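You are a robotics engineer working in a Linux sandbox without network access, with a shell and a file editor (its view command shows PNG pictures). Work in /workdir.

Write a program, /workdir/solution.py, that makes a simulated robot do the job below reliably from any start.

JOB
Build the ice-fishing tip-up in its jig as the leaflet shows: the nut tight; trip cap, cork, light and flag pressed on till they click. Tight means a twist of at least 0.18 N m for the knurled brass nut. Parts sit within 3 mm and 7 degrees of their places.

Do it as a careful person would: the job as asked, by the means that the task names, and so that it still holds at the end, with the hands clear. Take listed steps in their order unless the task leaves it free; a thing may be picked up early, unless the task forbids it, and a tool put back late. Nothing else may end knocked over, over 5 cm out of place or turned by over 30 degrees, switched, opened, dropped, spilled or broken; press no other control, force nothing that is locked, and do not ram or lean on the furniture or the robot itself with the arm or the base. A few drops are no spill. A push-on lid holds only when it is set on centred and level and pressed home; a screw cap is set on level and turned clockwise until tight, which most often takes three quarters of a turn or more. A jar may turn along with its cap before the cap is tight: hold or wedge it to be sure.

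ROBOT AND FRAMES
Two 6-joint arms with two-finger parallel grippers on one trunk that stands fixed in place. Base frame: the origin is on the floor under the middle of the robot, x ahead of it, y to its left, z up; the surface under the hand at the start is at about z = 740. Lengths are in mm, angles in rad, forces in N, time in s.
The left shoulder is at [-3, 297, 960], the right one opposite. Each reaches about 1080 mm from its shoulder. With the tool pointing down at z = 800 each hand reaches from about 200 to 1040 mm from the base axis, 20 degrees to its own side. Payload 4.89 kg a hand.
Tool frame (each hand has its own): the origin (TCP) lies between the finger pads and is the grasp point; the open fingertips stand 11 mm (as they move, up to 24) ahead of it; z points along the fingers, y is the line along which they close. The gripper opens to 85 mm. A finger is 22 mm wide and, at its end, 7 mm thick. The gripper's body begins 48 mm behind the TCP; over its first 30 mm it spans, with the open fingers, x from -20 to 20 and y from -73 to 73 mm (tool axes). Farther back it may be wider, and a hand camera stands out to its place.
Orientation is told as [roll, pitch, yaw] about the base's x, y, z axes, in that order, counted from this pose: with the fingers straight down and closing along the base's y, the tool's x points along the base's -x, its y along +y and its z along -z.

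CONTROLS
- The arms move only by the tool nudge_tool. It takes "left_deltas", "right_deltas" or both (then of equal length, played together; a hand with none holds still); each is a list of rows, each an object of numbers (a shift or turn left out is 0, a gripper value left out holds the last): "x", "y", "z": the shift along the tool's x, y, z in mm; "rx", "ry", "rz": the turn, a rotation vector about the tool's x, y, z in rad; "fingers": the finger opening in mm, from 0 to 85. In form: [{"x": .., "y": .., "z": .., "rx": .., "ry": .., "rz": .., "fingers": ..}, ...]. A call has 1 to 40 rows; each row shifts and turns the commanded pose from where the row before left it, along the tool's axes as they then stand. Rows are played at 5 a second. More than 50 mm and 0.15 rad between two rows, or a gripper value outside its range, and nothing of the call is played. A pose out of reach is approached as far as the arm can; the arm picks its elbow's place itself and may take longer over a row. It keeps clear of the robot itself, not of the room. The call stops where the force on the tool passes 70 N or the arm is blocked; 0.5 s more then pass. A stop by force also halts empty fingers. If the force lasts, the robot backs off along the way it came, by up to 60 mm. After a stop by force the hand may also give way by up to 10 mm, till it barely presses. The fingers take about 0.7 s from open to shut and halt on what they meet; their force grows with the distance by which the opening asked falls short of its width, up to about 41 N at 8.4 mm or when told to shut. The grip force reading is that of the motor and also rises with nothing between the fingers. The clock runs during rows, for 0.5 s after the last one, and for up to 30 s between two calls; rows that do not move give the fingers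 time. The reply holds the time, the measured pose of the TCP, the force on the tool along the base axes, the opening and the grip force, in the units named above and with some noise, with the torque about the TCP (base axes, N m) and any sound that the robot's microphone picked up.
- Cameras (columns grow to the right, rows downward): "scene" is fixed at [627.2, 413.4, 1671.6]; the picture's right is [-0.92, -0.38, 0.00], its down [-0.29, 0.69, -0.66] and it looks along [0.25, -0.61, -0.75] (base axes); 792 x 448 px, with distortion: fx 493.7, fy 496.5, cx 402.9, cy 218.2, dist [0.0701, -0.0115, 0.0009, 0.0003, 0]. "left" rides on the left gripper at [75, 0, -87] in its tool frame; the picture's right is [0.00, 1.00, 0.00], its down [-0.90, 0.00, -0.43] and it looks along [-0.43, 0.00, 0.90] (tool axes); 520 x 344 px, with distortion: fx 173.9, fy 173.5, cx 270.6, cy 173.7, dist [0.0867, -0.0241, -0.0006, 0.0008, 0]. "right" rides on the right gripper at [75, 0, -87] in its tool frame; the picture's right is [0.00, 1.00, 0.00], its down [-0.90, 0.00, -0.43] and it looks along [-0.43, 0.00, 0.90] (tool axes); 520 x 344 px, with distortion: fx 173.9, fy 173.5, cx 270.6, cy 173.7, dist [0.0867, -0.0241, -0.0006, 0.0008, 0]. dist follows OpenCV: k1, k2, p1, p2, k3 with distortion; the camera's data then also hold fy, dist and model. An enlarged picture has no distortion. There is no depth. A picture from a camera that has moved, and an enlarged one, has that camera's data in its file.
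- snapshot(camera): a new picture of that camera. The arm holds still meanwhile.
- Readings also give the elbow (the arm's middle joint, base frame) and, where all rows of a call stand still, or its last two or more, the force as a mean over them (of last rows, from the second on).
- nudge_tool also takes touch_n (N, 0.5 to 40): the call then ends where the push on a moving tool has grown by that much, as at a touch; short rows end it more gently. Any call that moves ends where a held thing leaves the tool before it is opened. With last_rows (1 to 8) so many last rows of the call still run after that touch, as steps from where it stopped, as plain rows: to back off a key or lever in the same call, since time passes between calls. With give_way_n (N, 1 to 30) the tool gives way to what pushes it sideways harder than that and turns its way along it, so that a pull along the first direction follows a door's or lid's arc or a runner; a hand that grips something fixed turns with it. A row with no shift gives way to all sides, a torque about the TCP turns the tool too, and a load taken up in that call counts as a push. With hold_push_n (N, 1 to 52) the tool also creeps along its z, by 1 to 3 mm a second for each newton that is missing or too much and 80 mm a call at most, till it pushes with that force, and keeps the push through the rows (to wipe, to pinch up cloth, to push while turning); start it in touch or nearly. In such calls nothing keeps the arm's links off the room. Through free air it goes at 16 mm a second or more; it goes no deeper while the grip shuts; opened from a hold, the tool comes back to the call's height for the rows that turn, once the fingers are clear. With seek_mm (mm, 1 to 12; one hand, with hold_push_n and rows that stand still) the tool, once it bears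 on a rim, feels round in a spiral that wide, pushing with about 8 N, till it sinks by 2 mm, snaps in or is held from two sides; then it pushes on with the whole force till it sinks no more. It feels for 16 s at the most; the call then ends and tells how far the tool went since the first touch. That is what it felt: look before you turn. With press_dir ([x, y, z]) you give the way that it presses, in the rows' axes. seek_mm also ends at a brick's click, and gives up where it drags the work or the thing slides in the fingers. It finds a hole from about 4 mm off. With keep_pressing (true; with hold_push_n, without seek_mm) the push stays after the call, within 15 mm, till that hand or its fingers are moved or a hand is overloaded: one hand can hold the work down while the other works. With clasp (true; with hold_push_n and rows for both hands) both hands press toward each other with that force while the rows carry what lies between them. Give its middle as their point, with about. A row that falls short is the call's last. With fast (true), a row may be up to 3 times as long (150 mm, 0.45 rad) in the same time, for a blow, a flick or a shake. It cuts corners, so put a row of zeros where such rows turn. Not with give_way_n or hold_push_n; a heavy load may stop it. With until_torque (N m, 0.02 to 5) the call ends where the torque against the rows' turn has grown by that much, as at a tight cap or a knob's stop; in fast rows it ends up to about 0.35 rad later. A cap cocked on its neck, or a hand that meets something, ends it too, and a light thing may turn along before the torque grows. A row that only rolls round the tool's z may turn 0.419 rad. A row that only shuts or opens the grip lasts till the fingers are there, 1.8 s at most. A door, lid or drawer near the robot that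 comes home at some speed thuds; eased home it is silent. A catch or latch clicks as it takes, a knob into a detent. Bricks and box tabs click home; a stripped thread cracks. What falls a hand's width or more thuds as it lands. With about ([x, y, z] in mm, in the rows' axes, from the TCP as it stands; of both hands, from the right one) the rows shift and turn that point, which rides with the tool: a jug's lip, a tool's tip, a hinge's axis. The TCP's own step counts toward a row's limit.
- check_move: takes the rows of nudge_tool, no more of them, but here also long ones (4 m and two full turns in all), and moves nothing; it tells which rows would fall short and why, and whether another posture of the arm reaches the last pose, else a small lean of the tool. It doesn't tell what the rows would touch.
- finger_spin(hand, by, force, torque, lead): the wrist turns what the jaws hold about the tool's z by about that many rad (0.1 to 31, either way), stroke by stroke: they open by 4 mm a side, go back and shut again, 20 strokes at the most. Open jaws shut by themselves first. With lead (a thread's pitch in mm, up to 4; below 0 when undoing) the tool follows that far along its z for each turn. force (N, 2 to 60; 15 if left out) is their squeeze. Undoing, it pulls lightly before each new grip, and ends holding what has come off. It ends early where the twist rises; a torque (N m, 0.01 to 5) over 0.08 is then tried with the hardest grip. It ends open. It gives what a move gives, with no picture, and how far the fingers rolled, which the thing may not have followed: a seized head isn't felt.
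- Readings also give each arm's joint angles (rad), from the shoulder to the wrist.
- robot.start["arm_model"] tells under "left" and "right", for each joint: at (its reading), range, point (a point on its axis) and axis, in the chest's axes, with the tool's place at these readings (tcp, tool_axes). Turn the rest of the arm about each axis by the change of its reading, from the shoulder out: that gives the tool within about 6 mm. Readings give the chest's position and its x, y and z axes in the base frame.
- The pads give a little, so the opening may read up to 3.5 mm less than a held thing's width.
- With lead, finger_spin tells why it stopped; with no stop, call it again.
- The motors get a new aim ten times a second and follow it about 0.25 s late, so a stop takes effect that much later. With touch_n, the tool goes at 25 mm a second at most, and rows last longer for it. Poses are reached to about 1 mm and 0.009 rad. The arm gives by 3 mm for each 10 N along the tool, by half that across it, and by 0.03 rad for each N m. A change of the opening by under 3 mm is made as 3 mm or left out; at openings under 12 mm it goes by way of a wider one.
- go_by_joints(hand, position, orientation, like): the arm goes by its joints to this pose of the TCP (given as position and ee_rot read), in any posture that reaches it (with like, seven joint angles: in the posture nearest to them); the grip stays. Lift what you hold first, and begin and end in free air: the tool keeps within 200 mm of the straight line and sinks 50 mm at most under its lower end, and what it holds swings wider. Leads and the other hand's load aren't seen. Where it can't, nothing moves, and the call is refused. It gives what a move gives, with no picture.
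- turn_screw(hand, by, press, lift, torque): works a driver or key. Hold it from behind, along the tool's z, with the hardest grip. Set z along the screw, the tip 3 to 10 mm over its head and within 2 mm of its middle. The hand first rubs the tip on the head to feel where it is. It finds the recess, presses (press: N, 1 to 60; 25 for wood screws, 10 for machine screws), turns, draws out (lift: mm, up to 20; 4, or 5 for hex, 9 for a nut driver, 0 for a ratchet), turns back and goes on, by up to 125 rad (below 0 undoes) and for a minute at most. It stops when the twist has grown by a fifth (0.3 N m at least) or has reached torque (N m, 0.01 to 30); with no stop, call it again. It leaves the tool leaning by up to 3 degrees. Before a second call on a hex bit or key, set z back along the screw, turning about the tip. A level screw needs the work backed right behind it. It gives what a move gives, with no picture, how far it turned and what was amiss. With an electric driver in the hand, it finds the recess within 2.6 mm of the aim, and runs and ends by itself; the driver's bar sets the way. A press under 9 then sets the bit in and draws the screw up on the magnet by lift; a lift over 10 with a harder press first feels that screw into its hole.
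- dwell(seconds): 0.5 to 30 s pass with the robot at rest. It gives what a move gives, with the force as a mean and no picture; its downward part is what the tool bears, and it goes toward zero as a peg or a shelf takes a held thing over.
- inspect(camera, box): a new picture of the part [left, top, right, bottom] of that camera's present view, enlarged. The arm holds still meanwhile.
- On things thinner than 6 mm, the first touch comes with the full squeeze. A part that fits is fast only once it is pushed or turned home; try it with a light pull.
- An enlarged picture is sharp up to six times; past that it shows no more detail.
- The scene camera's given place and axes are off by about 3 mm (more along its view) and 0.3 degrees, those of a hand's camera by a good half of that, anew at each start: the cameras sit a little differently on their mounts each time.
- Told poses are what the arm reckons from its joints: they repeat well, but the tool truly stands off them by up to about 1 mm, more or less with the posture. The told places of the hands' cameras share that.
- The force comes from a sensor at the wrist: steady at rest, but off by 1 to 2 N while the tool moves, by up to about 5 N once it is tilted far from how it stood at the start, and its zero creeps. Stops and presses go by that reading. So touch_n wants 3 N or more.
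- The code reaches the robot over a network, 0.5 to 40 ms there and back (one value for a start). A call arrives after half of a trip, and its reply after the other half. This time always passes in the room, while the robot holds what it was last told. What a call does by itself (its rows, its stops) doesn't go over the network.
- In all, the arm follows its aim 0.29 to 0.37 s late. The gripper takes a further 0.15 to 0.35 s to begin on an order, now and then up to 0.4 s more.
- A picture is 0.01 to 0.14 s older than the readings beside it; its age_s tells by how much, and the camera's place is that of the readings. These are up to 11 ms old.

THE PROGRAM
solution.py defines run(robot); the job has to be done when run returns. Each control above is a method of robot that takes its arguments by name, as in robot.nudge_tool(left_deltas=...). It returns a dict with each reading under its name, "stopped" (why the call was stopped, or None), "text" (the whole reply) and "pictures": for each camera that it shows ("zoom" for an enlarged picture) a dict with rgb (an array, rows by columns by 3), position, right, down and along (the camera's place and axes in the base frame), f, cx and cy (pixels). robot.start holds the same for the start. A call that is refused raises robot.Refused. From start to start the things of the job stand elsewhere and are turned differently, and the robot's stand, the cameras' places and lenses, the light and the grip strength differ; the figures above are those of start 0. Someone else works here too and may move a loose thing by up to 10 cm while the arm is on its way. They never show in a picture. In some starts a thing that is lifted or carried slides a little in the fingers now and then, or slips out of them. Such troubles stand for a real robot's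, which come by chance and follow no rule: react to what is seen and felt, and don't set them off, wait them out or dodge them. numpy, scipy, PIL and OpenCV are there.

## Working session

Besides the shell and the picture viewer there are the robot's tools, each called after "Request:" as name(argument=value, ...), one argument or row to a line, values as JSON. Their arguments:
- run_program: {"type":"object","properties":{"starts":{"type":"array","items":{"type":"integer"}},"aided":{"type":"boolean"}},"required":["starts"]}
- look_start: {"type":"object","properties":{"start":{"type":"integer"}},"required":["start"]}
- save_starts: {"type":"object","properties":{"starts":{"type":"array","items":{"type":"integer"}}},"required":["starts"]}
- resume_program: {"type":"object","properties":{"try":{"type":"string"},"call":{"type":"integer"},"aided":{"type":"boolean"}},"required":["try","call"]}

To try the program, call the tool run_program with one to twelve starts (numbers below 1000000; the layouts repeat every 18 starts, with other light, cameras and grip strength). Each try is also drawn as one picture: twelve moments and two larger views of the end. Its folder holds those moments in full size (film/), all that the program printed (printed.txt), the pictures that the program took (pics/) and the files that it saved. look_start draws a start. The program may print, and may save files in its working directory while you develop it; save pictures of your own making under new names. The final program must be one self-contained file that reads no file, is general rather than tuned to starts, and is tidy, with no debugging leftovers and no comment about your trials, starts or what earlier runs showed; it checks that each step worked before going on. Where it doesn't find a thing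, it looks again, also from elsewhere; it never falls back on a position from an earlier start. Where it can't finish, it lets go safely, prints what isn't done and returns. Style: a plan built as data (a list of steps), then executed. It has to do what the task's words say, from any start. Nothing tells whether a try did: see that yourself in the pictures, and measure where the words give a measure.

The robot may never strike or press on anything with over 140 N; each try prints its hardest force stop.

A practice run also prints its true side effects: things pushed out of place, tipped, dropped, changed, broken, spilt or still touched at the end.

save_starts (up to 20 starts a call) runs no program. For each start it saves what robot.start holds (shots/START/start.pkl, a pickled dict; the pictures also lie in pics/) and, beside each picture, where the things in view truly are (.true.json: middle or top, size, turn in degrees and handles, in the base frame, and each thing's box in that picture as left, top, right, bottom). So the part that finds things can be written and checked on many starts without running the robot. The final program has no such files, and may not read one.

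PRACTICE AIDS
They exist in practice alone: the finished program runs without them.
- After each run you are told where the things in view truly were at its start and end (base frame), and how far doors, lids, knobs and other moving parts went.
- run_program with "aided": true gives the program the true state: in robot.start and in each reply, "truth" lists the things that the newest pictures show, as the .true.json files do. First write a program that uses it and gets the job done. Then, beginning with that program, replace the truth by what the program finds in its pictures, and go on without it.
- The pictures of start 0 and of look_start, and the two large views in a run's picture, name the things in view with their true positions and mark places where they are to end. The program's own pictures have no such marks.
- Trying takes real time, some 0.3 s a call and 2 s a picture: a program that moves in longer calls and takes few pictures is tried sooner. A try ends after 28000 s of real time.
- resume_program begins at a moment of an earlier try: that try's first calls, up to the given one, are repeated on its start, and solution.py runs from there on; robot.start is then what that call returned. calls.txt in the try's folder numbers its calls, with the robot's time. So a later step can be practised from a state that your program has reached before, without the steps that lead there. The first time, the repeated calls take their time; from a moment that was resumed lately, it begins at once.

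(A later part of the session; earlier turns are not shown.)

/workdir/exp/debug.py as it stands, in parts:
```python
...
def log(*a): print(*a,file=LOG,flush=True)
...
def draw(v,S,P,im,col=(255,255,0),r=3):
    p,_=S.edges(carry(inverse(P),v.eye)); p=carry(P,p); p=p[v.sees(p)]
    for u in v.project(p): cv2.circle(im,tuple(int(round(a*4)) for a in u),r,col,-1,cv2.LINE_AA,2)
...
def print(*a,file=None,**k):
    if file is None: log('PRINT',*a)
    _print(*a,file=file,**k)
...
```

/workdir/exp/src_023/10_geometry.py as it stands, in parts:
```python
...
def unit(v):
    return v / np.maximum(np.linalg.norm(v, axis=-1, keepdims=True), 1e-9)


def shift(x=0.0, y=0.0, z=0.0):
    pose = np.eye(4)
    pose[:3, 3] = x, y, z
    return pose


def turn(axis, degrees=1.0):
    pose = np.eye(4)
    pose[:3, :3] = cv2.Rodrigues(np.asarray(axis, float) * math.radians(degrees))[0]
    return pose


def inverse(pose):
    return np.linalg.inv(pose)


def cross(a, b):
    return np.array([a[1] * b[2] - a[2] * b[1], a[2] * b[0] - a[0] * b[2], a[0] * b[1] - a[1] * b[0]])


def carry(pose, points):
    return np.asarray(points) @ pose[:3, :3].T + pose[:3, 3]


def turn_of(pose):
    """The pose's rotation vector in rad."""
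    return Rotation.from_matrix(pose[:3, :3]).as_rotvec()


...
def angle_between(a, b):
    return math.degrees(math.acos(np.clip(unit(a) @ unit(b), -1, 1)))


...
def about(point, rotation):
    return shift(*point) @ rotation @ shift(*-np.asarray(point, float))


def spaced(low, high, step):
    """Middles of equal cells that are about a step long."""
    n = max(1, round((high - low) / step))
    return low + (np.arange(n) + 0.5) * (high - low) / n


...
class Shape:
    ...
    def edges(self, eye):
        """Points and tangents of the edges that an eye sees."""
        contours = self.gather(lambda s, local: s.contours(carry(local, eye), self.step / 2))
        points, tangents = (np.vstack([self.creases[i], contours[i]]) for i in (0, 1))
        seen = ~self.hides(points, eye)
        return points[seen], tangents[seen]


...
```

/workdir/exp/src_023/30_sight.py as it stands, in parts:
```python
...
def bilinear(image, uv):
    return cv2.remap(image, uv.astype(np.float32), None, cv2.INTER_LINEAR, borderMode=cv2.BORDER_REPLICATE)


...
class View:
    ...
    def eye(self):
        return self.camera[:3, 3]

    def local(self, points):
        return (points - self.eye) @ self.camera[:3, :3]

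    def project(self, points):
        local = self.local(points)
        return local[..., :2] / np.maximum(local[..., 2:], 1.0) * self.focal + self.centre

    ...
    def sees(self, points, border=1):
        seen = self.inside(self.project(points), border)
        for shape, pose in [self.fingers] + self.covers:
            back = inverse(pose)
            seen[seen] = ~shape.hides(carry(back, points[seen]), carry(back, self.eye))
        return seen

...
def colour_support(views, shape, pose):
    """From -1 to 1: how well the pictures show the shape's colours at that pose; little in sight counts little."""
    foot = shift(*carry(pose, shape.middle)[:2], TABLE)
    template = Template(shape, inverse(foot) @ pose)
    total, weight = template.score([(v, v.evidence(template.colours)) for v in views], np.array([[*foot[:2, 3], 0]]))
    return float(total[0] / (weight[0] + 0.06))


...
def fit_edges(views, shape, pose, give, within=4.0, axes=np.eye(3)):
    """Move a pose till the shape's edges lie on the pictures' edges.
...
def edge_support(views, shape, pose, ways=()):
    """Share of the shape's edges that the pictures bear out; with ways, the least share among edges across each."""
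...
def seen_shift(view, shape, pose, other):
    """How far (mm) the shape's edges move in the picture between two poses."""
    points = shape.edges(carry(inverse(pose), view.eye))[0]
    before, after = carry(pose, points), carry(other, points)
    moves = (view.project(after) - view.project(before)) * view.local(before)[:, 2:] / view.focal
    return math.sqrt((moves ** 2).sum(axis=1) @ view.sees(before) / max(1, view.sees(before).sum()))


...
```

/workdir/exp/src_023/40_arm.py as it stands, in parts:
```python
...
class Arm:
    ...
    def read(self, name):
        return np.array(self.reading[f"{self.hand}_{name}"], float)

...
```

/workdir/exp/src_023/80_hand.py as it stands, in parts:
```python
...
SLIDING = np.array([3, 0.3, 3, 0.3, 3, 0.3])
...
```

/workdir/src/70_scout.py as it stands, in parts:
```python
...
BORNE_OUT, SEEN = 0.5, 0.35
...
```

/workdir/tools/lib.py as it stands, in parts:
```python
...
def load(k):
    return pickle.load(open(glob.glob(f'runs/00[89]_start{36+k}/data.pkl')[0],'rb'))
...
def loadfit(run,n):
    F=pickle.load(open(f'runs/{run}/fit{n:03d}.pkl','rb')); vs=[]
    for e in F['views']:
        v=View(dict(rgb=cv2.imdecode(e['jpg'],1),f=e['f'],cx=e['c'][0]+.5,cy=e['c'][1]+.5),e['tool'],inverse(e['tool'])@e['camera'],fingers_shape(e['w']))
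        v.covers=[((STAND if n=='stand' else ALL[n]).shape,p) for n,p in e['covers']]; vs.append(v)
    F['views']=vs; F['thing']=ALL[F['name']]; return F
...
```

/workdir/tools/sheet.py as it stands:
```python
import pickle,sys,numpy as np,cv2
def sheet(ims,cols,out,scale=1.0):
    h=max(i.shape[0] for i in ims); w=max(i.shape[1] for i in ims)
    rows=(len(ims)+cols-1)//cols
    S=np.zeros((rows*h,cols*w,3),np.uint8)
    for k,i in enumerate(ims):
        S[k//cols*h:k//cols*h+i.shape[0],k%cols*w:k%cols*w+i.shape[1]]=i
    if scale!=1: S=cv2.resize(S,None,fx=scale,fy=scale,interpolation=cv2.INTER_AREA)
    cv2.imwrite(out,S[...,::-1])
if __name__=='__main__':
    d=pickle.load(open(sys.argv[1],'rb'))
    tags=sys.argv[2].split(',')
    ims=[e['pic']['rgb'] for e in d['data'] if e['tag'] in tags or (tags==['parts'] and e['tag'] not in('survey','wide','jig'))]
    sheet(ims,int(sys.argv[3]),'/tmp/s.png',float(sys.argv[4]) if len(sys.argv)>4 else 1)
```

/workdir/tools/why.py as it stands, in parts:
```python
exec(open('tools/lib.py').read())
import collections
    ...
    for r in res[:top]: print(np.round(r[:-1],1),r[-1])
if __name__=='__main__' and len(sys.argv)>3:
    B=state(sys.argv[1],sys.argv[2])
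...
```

View /tmp/v.jpg

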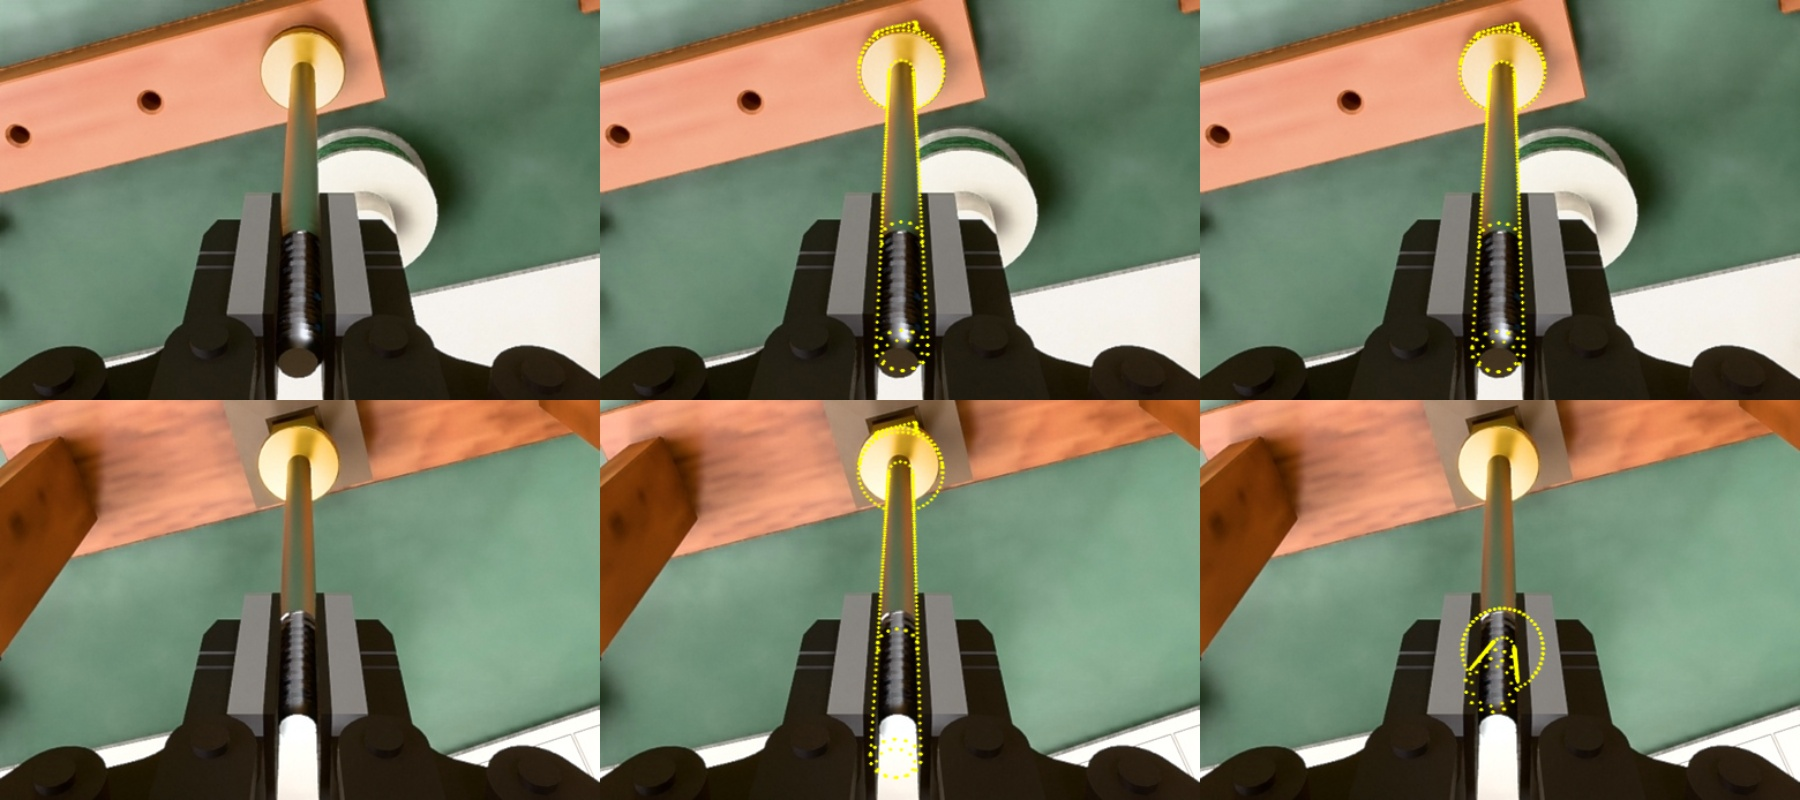

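```bash
cd /workdir && ls runs | sed 's/_.*//' | uniq -c | xargs; for f in runs/01[1-9]_start*/printed.txt runs/02[2-6]_start*/printed.txt; do grep -H -E "slipped|turned in the" $f | sed 's/runs.//; s/.printed.txt:Setback//' ; done | uniq | head -50; echo; grep -H -E "FIT.*slide" runs/01[5-9]_start*/log.txt runs/02[2-6]_start*/log.txt | grep -E "shift ([3-9]|[1-9][0-9])\.|FAILED" | sed -E 's/runs.//; s/.log.txt:FIT//; s/ +/ /g; s/at \[[^]]*\]//' | cut -c1-150 | head -70
```

```text
1 002 1 003 1 004 1 005 1 007 9 008 9 009 10 010 1 011 1 012 1 013 4 014 8 015 1 016 1 017 10 018 2 019 2 020 6 021 8 022 1 023 1 024 10 025 8 026
014_start12: the green strike light has slipped out.
015_start4: the line spool has slipped out.
015_start4: the knurled brass nut has slipped out.
015_start4: the black trip cap has slipped out.
018_start15: the knurled brass nut has slipped out.
018_start16: the orange flag stick has slipped out.
018_start5: the red signal flag has turned in the fingers.
022_start5: the spool shaft has slipped out.
025_start103: the orange flag stick has turned in the fingers.
025_start108: the line spool has slipped out.

018_start5 82 slide flag moved [-0. 0. -0.] [ 0. -0. -0.] edge 0.19/0.15  err [3.4 0.3 0.3] FAILED
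022_start1 60 slide cap moved [ 0. 0. -0.] [-0.6 -0. -4.5] edge 0.60/0.55  err [-1.4 0.6 -1. ] shift 4.6
025_start100 19 slide washer moved [-0.6 -0. -1.8] [ -0. -42. 0.] edge 0.86/0.80  shift 4.0
025_start103 31 slide stick moved [-0. 0. 0.] [-0. -0. 0.] edge 0.46/0.08  FAILED
026_start12 90 slide flag moved [ 1.7 -0.4 1.5] [ 0.1 -3.9 -0.6] edge 0.90/0.76  err [-0.9 -0.9 1.5] shift 3.2
026_start6 6 slide shaft moved [-29.8 0.1 -10.4] [ -0.4 -33. -0.1] edge 0.83/0.60  err [30. -8.5 17.5] shift 45.3
026_start9 15 slide spool moved [1. 0.2 4.9] [ 0.2 -0.4 -0.2] edge 0.95/0.92  err [-1.4 -0.3 -0.5] shift 4.0
026_start9 89 slide flag moved [ 3.2 -0.2 12.8] [ -1.3 -17.7 0.1] edge 0.86/0.76  err [-0.9 0.1 0.7] shift 7.3
```

```bash
cd /workdir && cat src/10_geometry.py | sed -n 95,275p
```

```text
def slab(start, ray, half):
    """Stretch of each ray that lies within +-half, for every coordinate."""
    ray = np.where(np.abs(ray) < 1e-9, 1e-9, ray)
    a, b = (-half - start) / ray, (half - start) / ray
    return np.minimum(a, b), np.maximum(a, b)


def outside(excess):
    """Signed distance from the amounts by which a point exceeds each extent."""
    return np.sqrt(sum(np.maximum(e, 0) ** 2 for e in excess)) + np.minimum(np.maximum.reduce(excess), 0)


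class Block:
    """A box given by its ranges in x, y and z."""

    def __init__(self, x, y, z, colour=None, pose=np.eye(4)):
        spans = np.array([(-s / 2, s / 2) if np.isscalar(s) else sorted(s) for s in (x, y, z)], float)
        self.half = (spans[:, 1] - spans[:, 0]) / 2
        self.pose = pose @ shift(*spans.mean(axis=1))
        self.colour = colour

    def distance(self, p):
        return outside([np.abs(p[..., i]) - self.half[i] for i in range(3)])

    def crossing(self, start, ray, shrink):
        near, far = slab(start, ray, np.maximum(self.half - shrink, 0.05))
        return near.max(axis=1), far.min(axis=1)

    def hull(self):
        return np.array(list(itertools.product((-1, 1), repeat=3))) * self.half

    def creases(self, step):
        for i in range(3):
            along = spaced(-self.half[i], self.half[i], step)
            for corner in self.hull():
                if corner[i] > 0:
                    points = np.tile(corner, (len(along), 1))
                    points[:, i] = along
                    yield points, np.tile(np.eye(3)[i], (len(along), 1))

    def contours(self, eye, step):
        return []

    def faces(self, step):
        for i, side in itertools.product(range(3), (-1, 1)):
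            axes = [[side * h] if k == i else spaced(-h, h, step) for k, h in enumerate(self.half)]
            points = np.array(list(itertools.product(*axes)))
            yield points, np.tile(side * np.eye(3)[i], (len(points), 1))


class Round:
    """A cylinder or cone along z, with diameters at its two ends and maybe a bore."""

    def __init__(self, z, diameter, colour=None, bore=0.0, pose=np.eye(4)):
        self.radii = np.broadcast_to(diameter, 2) / 2
        self.half = (z[1] - z[0]) / 2
        self.pose = pose @ shift(z=z[0] + self.half)
        self.colour, self.bore = colour, bore / 2

    def radius(self, z):
        return np.interp(z, (-self.half, self.half), self.radii)

    @staticmethod
    def circle(radius, z, step):
        a = spaced(0, 2 * math.pi, min(step / radius, 0.8))
        out = np.stack([np.cos(a), np.sin(a), 0 * a], axis=1)
        return out * radius + Z * z, out

    def distance(self, p):
        return outside([np.hypot(p[..., 0], p[..., 1]) - self.radii.max(), np.abs(p[..., 2]) - self.half])

    def crossing(self, start, ray, shrink):
        radius = self.radii.mean() - max(shrink, np.ptp(self.radii) / 2)
        a = np.maximum((ray[:, :2] ** 2).sum(axis=1), 1e-9)
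        middle = -(start[:, :2] * ray[:, :2]).sum(axis=1) / a
        square = middle ** 2 - ((start[:, :2] ** 2).sum(axis=1) - radius ** 2) / a
        reach = np.where(square > 0, np.sqrt(np.abs(square)), -1)
        near, far = slab(start[:, 2], ray[:, 2], max(self.half - shrink, 0.01))
        return np.maximum(near, middle - reach), np.minimum(far, middle + reach)

    def hull(self):
        return np.vstack([self.circle(r, z, 0.3 * r)[0] for r, z in zip(self.radii, (-self.half, self.half))])

    def creases(self, step):
        for radius, z in zip(self.radii, (-self.half, self.half)):
            for r in (radius, self.bore) if self.bore else (radius,):
                points, out = self.circle(r, z, step)
                yield points, np.cross(Z, out)

    def contours(self, eye, step):
        slope = (self.radii[1] - self.radii[0]) / (2 * self.half)
        cosine = (self.radii.mean() + slope * eye[2]) / max(math.hypot(*eye[:2]), 1e-6)
        if abs(cosine) < 1 and self.half > 1:
            z = spaced(-self.half, self.half, step)
            for side in (-1, 1):
                a = math.atan2(eye[1], eye[0]) + side * math.acos(cosine)
                out = np.array([math.cos(a), math.sin(a), 0])
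                yield np.outer(self.radius(z), out) + np.outer(z, Z), np.tile(unit(Z + slope * out), (len(z), 1))

    def faces(self, step):
        if self.half > 0.2:
            for z in spaced(-self.half, self.half, step):
                yield self.circle(self.radius(z), z, step)
        for radius, side in zip(self.radii, (-1, 1)):
            for r in spaced(self.bore, radius, step):
                points, _ = self.circle(r, side * self.half, step)
                yield points, np.tile(side * Z, (len(points), 1))


class Shape:
    """A union of solids; step is the spacing of the points that stand for it."""

    def __init__(self, solids, step):
        self.solids, self.step = solids, step
        self.local = [inverse(s.pose) for s in solids]
        self.hull = np.vstack([carry(s.pose, s.hull()) for s in solids])
        self.middle = (self.hull.min(axis=0) + self.hull.max(axis=0)) / 2
        self.half = np.ptp(self.hull, axis=0) / 2
        self.radius = np.linalg.norm(self.hull - self.middle, axis=1).max()

    def distance(self, points):
        return np.minimum.reduce([s.distance(carry(t, points)) for s, t in zip(self.solids, self.local)])

    def nearest(self, points, far):
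        """Distance of the nearest point, or far if that is less."""
        points = points[(np.abs(points - self.middle) < self.half + far).all(axis=1)]
        return min(far, self.distance(points).min()) if len(points) else far

    def hides(self, points, eye, shrink=0.35):
        """Which points the shape covers for an eye; all in the shape's frame."""
        hidden = np.zeros(len(points), bool)
        rays = eye - points
        share = np.clip(((self.middle - points) * rays).sum(axis=1) / (rays ** 2).sum(axis=1), 0, 1)
        if not (np.linalg.norm(points + share[:, None] * rays - self.middle, axis=1) < self.radius).any():
            return hidden
        for solid, local in zip(self.solids, self.local):
            start = carry(local, points)
            near, far = solid.crossing(start, carry(local, eye) - start, shrink)
            hidden |= np.maximum(near, 1e-3) < np.minimum(far, 1)
        return hidden

    def gather(self, pieces_of):
        """Points, their directions and their solids' numbers, over all solids."""
        pieces = [(carry(s.pose, p), d @ s.pose[:3, :3].T, np.full(len(p), i))
                  for i, s in enumerate(self.solids) for p, d in pieces_of(s, self.local[i])]
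        pieces.append((np.empty((0, 3)), np.empty((0, 3)), np.empty(0, int)))
        return [np.concatenate(column) for column in zip(*pieces)]

    @cached_property
    def creases(self):
        return self.gather(lambda s, _: s.creases(self.step / 2))

    @cached_property
    def skin(self):
        points, normals, owner = self.gather(lambda s, _: s.faces(self.step))
        bare = self.distance(points + 0.3 * normals) > -0.05 - 0.5 * self.taper
        return points[bare], normals[bare], owner[bare]

    @cached_property
    def taper(self):
        return 2 * max([np.ptp(s.radii) for s in self.solids if isinstance(s, Round)], default=0)

    @cached_property
    def cloud(self):
        return np.vstack([self.skin[0], self.creases[0][::2], self.hull])

    def edges(self, eye):
        """Points and tangents of the edges that an eye sees."""
        contours = self.gather(lambda s, local: s.contours(carry(local, eye), self.step / 2))
        points, tangents = (np.vstack([self.creases[i], contours[i]]) for i in (0, 1))
        seen = ~self.hides(points, eye)
        return points[seen], tangents[seen]


def gap(one, other, far):
    """Distance between two (shape, pose) pairs, or far if that is less."""
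    (shape, pose), (other_shape, other_pose) = one, other
    relative = inverse(other_pose) @ pose
    far = other_shape.nearest(carry(relative, shape.cloud), far)
    return far if far < 0 else shape.nearest(carry(inverse(relative), other_shape.cloud), far)
```

```bash
cd /workdir && cat > tools/tslide.py <<'E'
exec(open('tools/lib.py').read())
import re,collections
def cases():
    out=[]
    for f in sorted(glob.glob('runs/02[256]_start*/log.txt')):
        seen=set()
        for l in open(f):
            m=re.match(r'FIT (\d+) slide (\w+) .* edge ([\d.]+)/([\d.]+) .*shift ([\d.]+)',l)
            if m and float(m[5])<8:
                F=None
                if (m[2],int(m[1])//4) in seen: continue
                seen.add((m[2],int(m[1])//4)); out.append((f.split('/')[1],int(m[1])))
    return out
def old(views,shape,before):
    tool=views[0].tool
    def fit(slide):
        pose = fit_edges(views, shape, tool @ slide @ before, SLIDING, 4, tool[:3, :3])
        return (edge_support(views, shape, pose) + edge_support(views, shape, pose, [tool[:3, 0], tool[:3, 2]])) / 2, pose
    support, pose = fit(np.eye(4))
    slides = [shift(x, 0, z) for x, z in ((-5, 0), (5, 0), (0, 5), (0, -5), (-5, 5), (5, 5))]
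    if support < 0.7: slides += [about(Z * 15, turn(Y, angle)) for angle in range(-45, 46, 5)]
    other, other_pose = max(map(fit, slides), key=lambda result: result[0])
    if other > support + 0.15: support, pose = other, other_pose
    return support,pose
def main(which,half):
    est=old if which=='old' else slid
    res=collections.defaultdict(list); t0=time.time()
    for k,(run,n) in enumerate(cases()):
        if k%2!=half: continue
        F=loadfit(run,n); v=F['views']; t=F['thing']; tool=v[0].tool; rng=np.random.default_rng(k)
        true=fit_edges(v,t.shape,F['out'],SLIDING,4,tool[:3,:3]); down=unit(-tool[2,:3]*(1,0,1))
        for kind in ('none','slide','swing','both'):
            P=np.eye(4)
            if kind in('slide','both'): P=shift(*carry(turn(Y,rng.normal(0,15)),down)*rng.uniform(3,14))
            if kind in('swing','both'): P=P@about(Z*15,turn(Y,rng.choice([-1,1])*rng.uniform(5,35 if kind=='swing' else 20)))
            before=inverse(P)@inverse(tool)@true if kind!='none' else inverse(tool)@F['out']
            s,pose=est(v,t.shape,before)
            e=np.linalg.norm((pose-true)[:2,3]); ez=abs((pose-true)[2,3]); a=angle_between(pose[:3,2],true[:3,2])
            r='fail' if s<SEEN+.05 else 'ok' if e<2 and ez<4 and a<6 else 'off' if e<6 and ez<8 and a<15 else 'gross'
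            res[t.name.split()[-1],kind].append(r)
    pickle.dump(dict(res),open(f'/tmp/sl_{which}{half}.pkl','wb')); print(time.time()-t0)
if sys.argv[1]=='show':
    R=collections.defaultdict(list)
    for h in (0,1):
        for k,v in pickle.load(open(f'/tmp/sl_{sys.argv[2]}{h}.pkl','rb')).items(): R[k]+=v; R['ALL',k[1]]+=v
    for p in sorted({k[0] for k in R}): print(f'{p:8}',' | '.join(kind+' '+'/'.join(str(R[p,kind].count(r)) for r in('ok','off','gross','fail')) for kind in('none','slide','swing','both')))
elif sys.argv[1]!='lib': main(sys.argv[1],int(sys.argv[2]))
E
cat > tools/tsl.sh <<'E'
export OMP_NUM_THREADS=1 OPENBLAS_NUM_THREADS=1; cd /workdir; python tools/tslide.py $1 0 & python tools/tslide.py $1 1; wait; python tools/tslide.py show $1
E
timeout 560 bash tools/tsl.sh old
```

```text
286.41873502731323
290.8175666332245
ALL      none 226/0/0/0 | slide 157/30/38/1 | swing 178/37/11/0 | both 58/58/100/10
cap      none 16/0/0/0 | slide 12/3/1/0 | swing 9/5/2/0 | both 2/7/7/0
cork     none 15/0/0/0 | slide 7/7/0/1 | swing 5/5/5/0 | both 0/5/10/0
flag     none 15/0/0/0 | slide 11/0/4/0 | swing 15/0/0/0 | both 4/3/8/0
light    none 17/0/0/0 | slide 16/1/0/0 | swing 15/2/0/0 | both 1/3/9/4
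nut      none 16/0/0/0 | slide 14/1/1/0 | swing 15/1/0/0 | both 5/4/6/1
shaft    none 27/0/0/0 | slide 13/8/6/0 | swing 24/0/3/0 | both 4/4/19/0
spool    none 25/0/0/0 | slide 23/0/2/0 | swing 23/2/0/0 | both 13/6/6/0
stick    none 38/0/0/0 | slide 25/4/9/0 | swing 35/3/0/0 | both 22/4/11/1
tube     none 19/0/0/0 | slide 10/1/8/0 | swing 17/2/0/0 | both 2/7/10/0
washer   none 38/0/0/0 | slide 26/5/7/0 | swing 20/17/1/0 | both 5/15/14/4
```

```bash
cd /workdir && cat > tools/tslide2.py <<'E'
import sys; _a=sys.argv; sys.argv=['','lib']
exec(open('tools/tslide.py').read()); sys.argv=_a
def edge_lengths(view, shape, pose, shifts=np.zeros((1, 3))):
    points, tangents = shape.edges(carry(inverse(pose), view.eye))
    points = carry(pose, points)
    along = view.project(points + tangents @ pose[:3, :3].T) - view.project(points)
    across = unit(along)[:, ::-1] * (1, -1) * 1.1 * view.focal / view.local(points)[:, 2:]
    moved = shifts[:, None] + points
    uv, lengths = view.project(moved), view.sees(moved.reshape(-1, 3)).reshape(len(shifts), -1) * np.linalg.norm(along, axis=1)
    contrast = np.linalg.norm(bilinear(view.smooth, uv + across) - bilinear(view.smooth, uv - across), axis=2)
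    return lengths.sum(axis=1), (lengths * np.clip((contrast - 0.05) / 0.15, 0, 1)).sum(axis=1)
def cands(views,shape,before,K=10):
    view=views[0]; tool=view.tool
    shifts=np.array([(x,0,z) for x in range(-14,15,2) for z in range(-4,17,2) if np.hypot(x,z)<17],float)@tool[:3,:3].T
    L0=edge_lengths(view,shape,tool@before)[0][0]; opts=[]
    for a in spaced(-45,45,min(6,math.degrees(3.5/shape.radius))):
        P=tool@about(Z*15,turn(Y,a))@before
        L,H=edge_lengths(view,shape,P,shifts); s=(H-.5*L)/L0
        opts+=[(s[i],shift(*shifts[i])@P) for i in np.argsort(-s)[:6]]
    opts.sort(key=lambda o:-o[0]); starts=[(0,tool@before)]
    for s,P in opts:
        if len(starts)<=K and all(seen_shift(view,shape,P,Q)>1.8 for _,Q in starts[1:]): starts.append((s,P))
    out=[]
    for s,P in starts:
        Q=fit_edges(views,shape,P,SLIDING,4 if not out else 3,tool[:3,:3]); L,H=edge_lengths(view,shape,Q)
        out.append(dict(coarse=s,pose=Q,all=edge_support(views,shape,Q),ways=edge_support(views,shape,Q,[tool[:3,0],tool[:3,2]]),L=L[0]/L0,H=H[0]/L0,col=colour_support(views,shape,Q),
            move=np.linalg.norm(carry(Q@inverse(tool@before),carry(tool,Z*15))-carry(tool,Z*15)),rot=np.degrees(np.linalg.norm(turn_of(Q@inverse(tool@before)))),seen=seen_shift(view,shape,tool@before,Q)))
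    return out
if __name__=='__main__':
    half=int(sys.argv[1]); data=[]; t0=time.time()
    for k,(run,n) in enumerate(cases()):
        if k%2!=half: continue
        F=loadfit(run,n); v=F['views']; t=F['thing']; tool=v[0].tool; rng=np.random.default_rng(k)
        true=fit_edges(v,t.shape,F['out'],SLIDING,4,tool[:3,:3]); down=unit(-tool[2,:3]*(1,0,1))
        for kind in ('none','slide','swing','both'):
            P=np.eye(4)
            if kind in('slide','both'): P=shift(*carry(turn(Y,rng.normal(0,15)),down)*rng.uniform(3,14))
            if kind in('swing','both'): P=P@about(Z*15,turn(Y,rng.choice([-1,1])*rng.uniform(5,35 if kind=='swing' else 20)))
            before=inverse(P)@inverse(tool)@true if kind!='none' else inverse(tool)@F['out']
            data.append((run,n,t.name.split()[-1],kind,true,cands(v,t.shape,before)))
        if k<6: print(t.name,time.time()-t0,flush=True)
    pickle.dump(data,open(f'/tmp/sl2_{half}.pkl','wb')); print(time.time()-t0)
E
export OMP_NUM_THREADS=1 OPENBLAS_NUM_THREADS=1; python tools/tslide2.py 0 & python tools/tslide2.py 1; wait
```

```text
line spool 19.125997066497803
spool shaft 24.82395577430725
black guide tube 28.45174765586853
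red drag washer 31.957849979400635
pale cross stick 68.71721959114075
orange flag stick 90.06746912002563
Still running in the background as job /tmp/bash_jobs.1000/370d99d14c0c (pid 9921).Traceback (most recent call last):
  File "/workdir/tools/tslide2.py", line 40, in <module>
    data.append((run,n,t.name.split()[-1],kind,true,cands(v,t.shape,before)))
                                                    ~~~~~^^^^^^^^^^^^^^^^^^
  File "/workdir/tools/tslide2.py", line 18, in cands
    L,H=edge_lengths(view,shape,P,shifts); s=(H-.5*L)/L0
        ~~~~~~~~~~~~^^^^^^^^^^^^^^^^^^^^^
  File "/workdir/tools/tslide2.py", line 10, in edge_lengths
    contrast = np.linalg.norm(bilinear(view.smooth, uv + across) - bilinear(view.smooth, uv - across), axis=2)
                              ~~~~~~~~^^^^^^^^^^^^^^^^^^^^^^^^^^
  File "src/30_sight.py", line 25, in bilinear
    return cv2.remap(image, uv.astype(np.float32), None, cv2.INTER_LINEAR, borderMode=cv2.BORDER_REPLICATE)
           ~~~~~~~~~^^^^^^^^^^^^^^^^^^^^^^^^^^^^^^^^^^^^^^^^^^^^^^^^^^^^^^^^^^^^^^^^^^^^^^^^^^^^^^^^^^^^^^^
cv2.error: OpenCV(4.12.0) /io/opencv/modules/imgproc/src/imgwarp.cpp:1703: error: (-215:Assertion failed) !_map1.empty() in function 'remap'
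```

```bash
kill -- -$(cat /tmp/bash_jobs.1000/370d99d14c0c/pid) 2>/dev/null; cd /workdir && python - <<'E'
s=open('tools/tslide2.py').read()
s=s.replace("""    points = carry(pose, points)
    along""","""    some = slice(None, None, 1 + len(points) // 200)
    points, tangents = carry(pose, points[some]), tangents[some] * some.step
    if len(points) < 5: return np.ones(len(shifts)), np.zeros(len(shifts))
    along""").replace("view=views[0]; tool=view.tool","view=views[0]; tool=view.tool; view.covers=[]").replace("range(-14,15,2) for z in range(-4,17,2)","np.arange(-12.5,13,2.5) for z in np.arange(-2.5,16,2.5)").replace("3.5/shape.radius","4.5/shape.radius").replace("col=colour_support(views,shape,Q)","col=colour_support(views,shape,Q) if len(out)<0 else 0").replace("K=10","K=8")
open('tools/tslide2.py','w').write(s)
E
export OMP_NUM_THREADS=1 OPENBLAS_NUM_THREADS=1; python tools/tslide2.py 0 & python tools/tslide2.py 1; wait
```

```text
line spool 3.19305419921875
spool shaft 3.7263572216033936
black guide tube 5.525157690048218
red drag washer 6.2072319984436035
pale cross stick 10.677105903625488
orange flag stick 11.201427698135376
327.42082619667053
338.12012100219727
```

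```bash
cd /workdir && cat > /tmp/ev.py <<'E'
exec(open('tools/lib.py').read())
import collections
D=sum((pickle.load(open(f'/tmp/sl2_{h}.pkl','rb')) for h in (0,1)),[])
def cls(pose,true):
    e=np.linalg.norm((pose-true)[:2,3]); ez=abs((pose-true)[2,3]); a=angle_between(pose[:3,2],true[:3,2])
    return 'ok' if e<2 and ez<4 and a<6 else 'off' if e<6 and ez<8 and a<15 else 'gross'
for d in D:
    for c in d[5]: c['r']=cls(c['pose'],d[4])
def show(name,f,margin,full=False):
    R=collections.defaultdict(list)
    for run,n,p,kind,true,C in D:
        s=[f(c)+margin*(i==0) for i,c in enumerate(C)]; c=C[int(np.argmax(s))]
        r='fail' if (c['all']+c['ways'])/2<.4 else c['r']; R[p,kind].append(r); R['ALL',kind].append(r)
    for p in sorted({k[0] for k in R}) if full else ['ALL']: print(f'{name:22}{p:8}',' | '.join(kind+' '+'/'.join(str(R[p,kind].count(r)) for r in('ok','off','gross','fail')) for kind in('none','slide','swing','both')))
sup=lambda c:(c['all']+c['ways'])/2
show('oracle',lambda c:{'ok':2,'off':1,'gross':0}[c['r']],0)
for m in (0.05,0.1,0.15):
    show(f'sup {m}',sup,m)
    show(f'sup*L {m}',lambda c:sup(c)*min(1,c['L']/.7),m)
    show(f'sup*L+H {m}',lambda c:.6*sup(c)*min(1,c['L']/.7)+.4*c['H']/max(c['L'],.7),m)
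    show(f'sup*L-mv {m}',lambda c:sup(c)*min(1,c['L']/.7)-.003*c['move']-.001*c['rot'],m)
    show(f'sup+net {m}',lambda c:sup(c)+.4*(c['H']-.5*c['L']),m)
show('x',lambda c:sup(c)*min(1,c['L']/.7),.1,True)
E
python /tmp/ev.py
```

```text
oracle                ALL      none 226/0/0/0 | slide 171/41/5/9 | swing 159/53/12/2 | both 165/45/6/10
sup 0.05              ALL      none 213/7/6/0 | slide 149/47/29/1 | swing 137/54/34/1 | both 141/45/39/1
sup*L 0.05            ALL      none 214/7/5/0 | slide 149/47/29/1 | swing 137/54/34/1 | both 141/46/38/1
sup*L+H 0.05          ALL      none 221/2/3/0 | slide 150/45/30/1 | swing 135/53/37/1 | both 141/51/33/1
sup*L-mv 0.05         ALL      none 219/4/3/0 | slide 157/44/24/1 | swing 137/56/32/1 | both 142/48/33/3
sup+net 0.05          ALL      none 211/8/7/0 | slide 151/43/31/1 | swing 139/54/32/1 | both 145/47/33/1
sup 0.1               ALL      none 222/2/2/0 | slide 150/50/25/1 | swing 133/57/35/1 | both 139/46/40/1
sup*L 0.1             ALL      none 223/2/1/0 | slide 150/50/25/1 | swing 133/57/35/1 | both 139/47/39/1
sup*L+H 0.1           ALL      none 226/0/0/0 | slide 146/51/28/1 | swing 128/59/38/1 | both 140/51/33/2
sup*L-mv 0.1          ALL      none 225/0/1/0 | slide 155/46/24/1 | swing 133/59/33/1 | both 139/48/36/3
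sup+net 0.1           ALL      none 220/2/4/0 | slide 151/45/29/1 | swing 137/58/30/1 | both 144/46/35/1
sup 0.15              ALL      none 225/0/1/0 | slide 147/52/26/1 | swing 125/60/40/1 | both 135/48/40/3
sup*L 0.15            ALL      none 225/0/1/0 | slide 147/52/26/1 | swing 125/60/40/1 | both 135/49/39/3
sup*L+H 0.15          ALL      none 226/0/0/0 | slide 141/53/31/1 | swing 115/60/50/1 | both 129/54/41/2
sup*L-mv 0.15         ALL      none 226/0/0/0 | slide 150/49/26/1 | swing 123/58/44/1 | both 135/47/41/3
sup+net 0.15          ALL      none 226/0/0/0 | slide 149/48/28/1 | swing 130/62/33/1 | both 144/46/35/1
x                     ALL      none 223/2/1/0 | slide 150/50/25/1 | swing 133/57/35/1 | both 139/47/39/1
x                     cap      none 16/0/0/0 | slide 13/3/0/0 | swing 8/7/1/0 | both 10/6/0/0
x                     cork     none 14/1/0/0 | slide 2/6/7/0 | swing 1/6/8/0 | both 0/4/11/0
x                     flag     none 15/0/0/0 | slide 15/0/0/0 | swing 15/0/0/0 | both 14/0/1/0
x                     light    none 17/0/0/0 | slide 16/1/0/0 | swing 15/2/0/0 | both 13/3/1/0
x                     nut      none 16/0/0/0 | slide 9/6/1/0 | swing 13/3/0/0 | both 7/7/2/0
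x                     shaft    none 26/0/1/0 | slide 19/7/1/0 | swing 9/11/7/0 | both 15/7/5/0
x                     spool    none 25/0/0/0 | slide 25/0/0/0 | swing 24/1/0/0 | both 25/0/0/0
x                     stick    none 37/1/0/0 | slide 27/8/2/1 | swing 34/2/1/1 | both 33/2/2/1
x                     tube     none 19/0/0/0 | slide 13/6/0/0 | swing 8/11/0/0 | both 14/4/1/0
x                     washer   none 38/0/0/0 | slide 11/13/14/0 | swing 6/14/18/0 | both 8/14/16/0
```

```bash
cd /workdir && python - <<'E'
s=open('tools/tslide2.py').read()
a=s.index("    shifts=np.array([(x,0,z)"); b=s.index("\n",a)
s=s[:a]+"""    down=unit(-tool[2,:3]*(1,0,1)); side=np.cross(Y,down)
    grid=np.array(list(itertools.product(np.arange(-6,15,2),(-2.5,0,2.5))),float); shifts=grid@np.array([down,side])@tool[:3,:3].T"""+s[b:]
s=s.replace("s=(H-.5*L)/L0","s=(H-.5*L)/L0-.004*np.abs(grid[:,1])-.001*np.abs(grid[:,0])-.0003*abs(a)").replace("K=8","K=10")
s=s.replace("seen=seen_shift","d=(carry(Q@inverse(tool@before),carry(tool,Z*15))-carry(tool,Z*15))@tool[:3,:3]@np.array([down,side]).T,seen=seen_shift")
open('tools/tslide2.py','w').write(s)
E
export OMP_NUM_THREADS=1 OPENBLAS_NUM_THREADS=1; python tools/tslide2.py 0 >/dev/null & python tools/tslide2.py 1 | tail -1; wait
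python - <<'E'
s=open('/tmp/ev.py').read(); s=s[:s.index('for m in')]
s+='''
for m in (0.05,0.1):
  for wl,wr in ((0,0),(.01,.001),(.025,.001),(.025,.002)):
    pr=lambda c:wl*abs(c['d'][1])+.002*abs(c['d'][0])+wr*c['rot']
    show(f'sup*L {m} {wl} {wr}',lambda c:sup(c)*min(1,c['L']/.7)-pr(c),m)
    show(f'sup+net {m} {wl} {wr}',lambda c:sup(c)+.4*(c['H']-.5*c['L'])-pr(c),m)
show('x',lambda c:sup(c)+.4*(c['H']-.5*c['L'])-.025*abs(c['d'][1])-.002*abs(c['d'][0])-.001*c['rot'],.08,True)
'''
open('/tmp/ev.py','w').write(s)
E
python /tmp/ev.py
```

```text
267.7376902103424
oracle                ALL      none 226/0/0/0 | slide 199/23/1/3 | swing 196/27/1/2 | both 191/26/4/5
sup*L 0.05 0 0        ALL      none 218/4/4/0 | slide 182/35/9/0 | swing 175/40/11/0 | both 168/40/18/0
sup+net 0.05 0 0      ALL      none 216/4/6/0 | slide 185/32/9/0 | swing 176/40/10/0 | both 172/36/18/0
sup*L 0.05 0.01 0.001 ALL      none 220/3/3/0 | slide 182/36/8/0 | swing 176/41/9/0 | both 173/37/16/0
sup+net 0.05 0.01 0.001ALL      none 220/2/4/0 | slide 185/33/8/0 | swing 176/41/9/0 | both 171/38/17/0
sup*L 0.05 0.025 0.001ALL      none 220/3/3/0 | slide 183/34/9/0 | swing 176/41/9/0 | both 171/37/18/0
sup+net 0.05 0.025 0.001ALL      none 220/2/4/0 | slide 186/32/8/0 | swing 178/39/9/0 | both 174/36/16/0
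sup*L 0.05 0.025 0.002ALL      none 220/3/3/0 | slide 183/36/7/0 | swing 176/40/9/1 | both 171/35/19/1
sup+net 0.05 0.025 0.002ALL      none 220/2/4/0 | slide 186/32/8/0 | swing 179/39/8/0 | both 174/37/15/0
sup*L 0.1 0 0         ALL      none 224/1/1/0 | slide 181/36/9/0 | swing 173/42/11/0 | both 164/42/19/1
sup+net 0.1 0 0       ALL      none 222/1/3/0 | slide 184/33/9/0 | swing 175/41/10/0 | both 171/35/20/0
sup*L 0.1 0.01 0.001  ALL      none 224/1/1/0 | slide 180/38/8/0 | swing 172/40/13/1 | both 165/39/21/1
sup+net 0.1 0.01 0.001ALL      none 223/1/2/0 | slide 184/34/8/0 | swing 174/41/11/0 | both 169/37/20/0
sup*L 0.1 0.025 0.001 ALL      none 224/1/1/0 | slide 180/37/9/0 | swing 174/38/13/1 | both 167/36/22/1
sup+net 0.1 0.025 0.001ALL      none 223/1/2/0 | slide 185/33/8/0 | swing 177/39/10/0 | both 173/35/18/0
sup*L 0.1 0.025 0.002 ALL      none 224/1/1/0 | slide 182/37/7/0 | swing 174/36/15/1 | both 166/37/22/1
sup+net 0.1 0.025 0.002ALL      none 224/1/1/0 | slide 186/32/8/0 | swing 176/39/11/0 | both 171/36/19/0
x                     ALL      none 223/1/2/0 | slide 186/32/8/0 | swing 178/39/9/0 | both 173/35/18/0
x                     cap      none 16/0/0/0 | slide 13/3/0/0 | swing 11/5/0/0 | both 11/5/0/0
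x                     cork     none 13/0/2/0 | slide 3/6/6/0 | swing 5/4/6/0 | both 7/3/5/0
x                     flag     none 15/0/0/0 | slide 14/1/0/0 | swing 15/0/0/0 | both 14/0/1/0
x                     light    none 16/1/0/0 | slide 16/1/0/0 | swing 16/1/0/0 | both 15/1/1/0
x                     nut      none 16/0/0/0 | slide 14/1/1/0 | swing 13/3/0/0 | both 14/2/0/0
x                     shaft    none 27/0/0/0 | slide 25/1/1/0 | swing 25/2/0/0 | both 25/1/1/0
x                     spool    none 25/0/0/0 | slide 25/0/0/0 | swing 25/0/0/0 | both 25/0/0/0
x                     stick    none 38/0/0/0 | slide 36/2/0/0 | swing 35/1/2/0 | both 34/2/2/0
x                     tube     none 19/0/0/0 | slide 17/2/0/0 | swing 16/3/0/0 | both 17/2/0/0
x                     washer   none 38/0/0/0 | slide 23/15/0/0 | swing 17/20/1/0 | both 11/19/8/0
```

```bash
cd /workdir && python - <<'E'
s=open('/tmp/ev.py').read(); s=s[:s.index('\nfor m in')]
s+='''
f=lambda c:sup(c)+.4*(c['H']-.5*c['L'])-.02*abs(c['d'][1])-.002*abs(c['d'][0])-.0015*c['rot']
for m in (.1,.13,.16,.2): show(f'x {m}',f,m)
g=lambda c:sup(c)+.4*(c['H']-.5*c['L'])-.004*c['move']-.0015*c['rot']
for m in (.1,.13,.16,.2): show(f'g {m}',g,m)
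ims=[]
for run,n,p,kind,true,C in D:
    if kind=='none':
        s=[f(c) for c in C]; i=int(np.argmax(s))
        if s[i]>s[0]+.06 and C[i]['r']!='ok':
            print(run,n,p,[{k:np.round(v,2) for k,v in C[j].items() if k in('all','ways','L','H','move','rot')} for j in (0,i)])
            F=loadfit(run,n); v=F['views'][0]; S=F['thing'].shape
            ims.append(np.hstack([cv2.resize(x,(450,300)) for x in (v.rgb,draw(v,S,C[0]['pose']),draw(v,S,C[i]['pose']))]))
cv2.imwrite('/tmp/v.jpg',np.vstack(ims[:4])[:,:,::-1])
'''
open('/tmp/ev.py','w').write(s)
E
python /tmp/ev.py | sed 's/np.float64//g'
```

```text
oracle                ALL      none 226/0/0/0 | slide 199/23/1/3 | swing 196/27/1/2 | both 191/26/4/5
x 0.1                 ALL      none 224/1/1/0 | slide 184/33/9/0 | swing 176/40/10/0 | both 172/34/20/0
x 0.13                ALL      none 225/0/1/0 | slide 183/33/10/0 | swing 175/39/12/0 | both 169/36/21/0
x 0.16                ALL      none 226/0/0/0 | slide 180/35/11/0 | swing 167/43/16/0 | both 164/40/22/0
x 0.2                 ALL      none 226/0/0/0 | slide 175/39/12/0 | swing 160/43/22/1 | both 157/40/29/0
g 0.1                 ALL      none 223/1/2/0 | slide 185/33/8/0 | swing 173/43/10/0 | both 166/39/21/0
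g 0.13                ALL      none 225/0/1/0 | slide 185/32/9/0 | swing 168/43/15/0 | both 164/40/22/0
g 0.16                ALL      none 225/0/1/0 | slide 184/32/10/0 | swing 164/44/18/0 | both 161/42/23/0
g 0.2                 ALL      none 226/0/0/0 | slide 174/40/12/0 | swing 155/46/24/1 | both 156/42/28/0
022_start1 67 cork [{'all': (0.56), 'ways': (0.54), 'L': (1.01), 'H': (0.76), 'move': (1.35), 'rot': (1.53)}, {'all': (0.67), 'ways': (0.62), 'L': (1.11), 'H': (0.97), 'move': (6.12), 'rot': (17.62)}]
022_start14 78 cork [{'all': (0.61), 'ways': (0.61), 'L': (1.01), 'H': (0.89), 'move': (1.09), 'rot': (1.62)}, {'all': (0.78), 'ways': (0.78), 'L': (1.12), 'H': (1.0), 'move': (1.5), 'rot': (12.63)}]
025_start100 6 shaft [{'all': (0.82), 'ways': (0.5), 'L': (1.0), 'H': (0.95), 'move': (1.45), 'rot': (0.22)}, {'all': (0.82), 'ways': (0.67), 'L': (0.94), 'H': (0.9), 'move': (10.07), 'rot': (2.31)}]
025_start101 53 cork [{'all': (0.57), 'ways': (0.57), 'L': (1.0), 'H': (0.84), 'move': (0.65), 'rot': (1.33)}, {'all': (0.65), 'ways': (0.65), 'L': (1.14), 'H': (1.0), 'move': (4.32), 'rot': (11.55)}]
022_start2 71 light [{'all': (0.76), 'ways': (0.65), 'L': (0.99), 'H': (0.99), 'move': (0.93), 'rot': (0.84)}, {'all': (0.84), 'ways': (0.81), 'L': (1.0), 'H': (0.98), 'move': (0.33), 'rot': (5.11)}]
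025_start100 54 cap [{'all': (0.69), 'ways': (0.69), 'L': (0.99), 'H': (0.93), 'move': (1.46), 'rot': (0.08)}, {'all': (0.79), 'ways': (0.69), 'L': (1.04), 'H': (0.98), 'move': (1.19), 'rot': (6.81)}]
```

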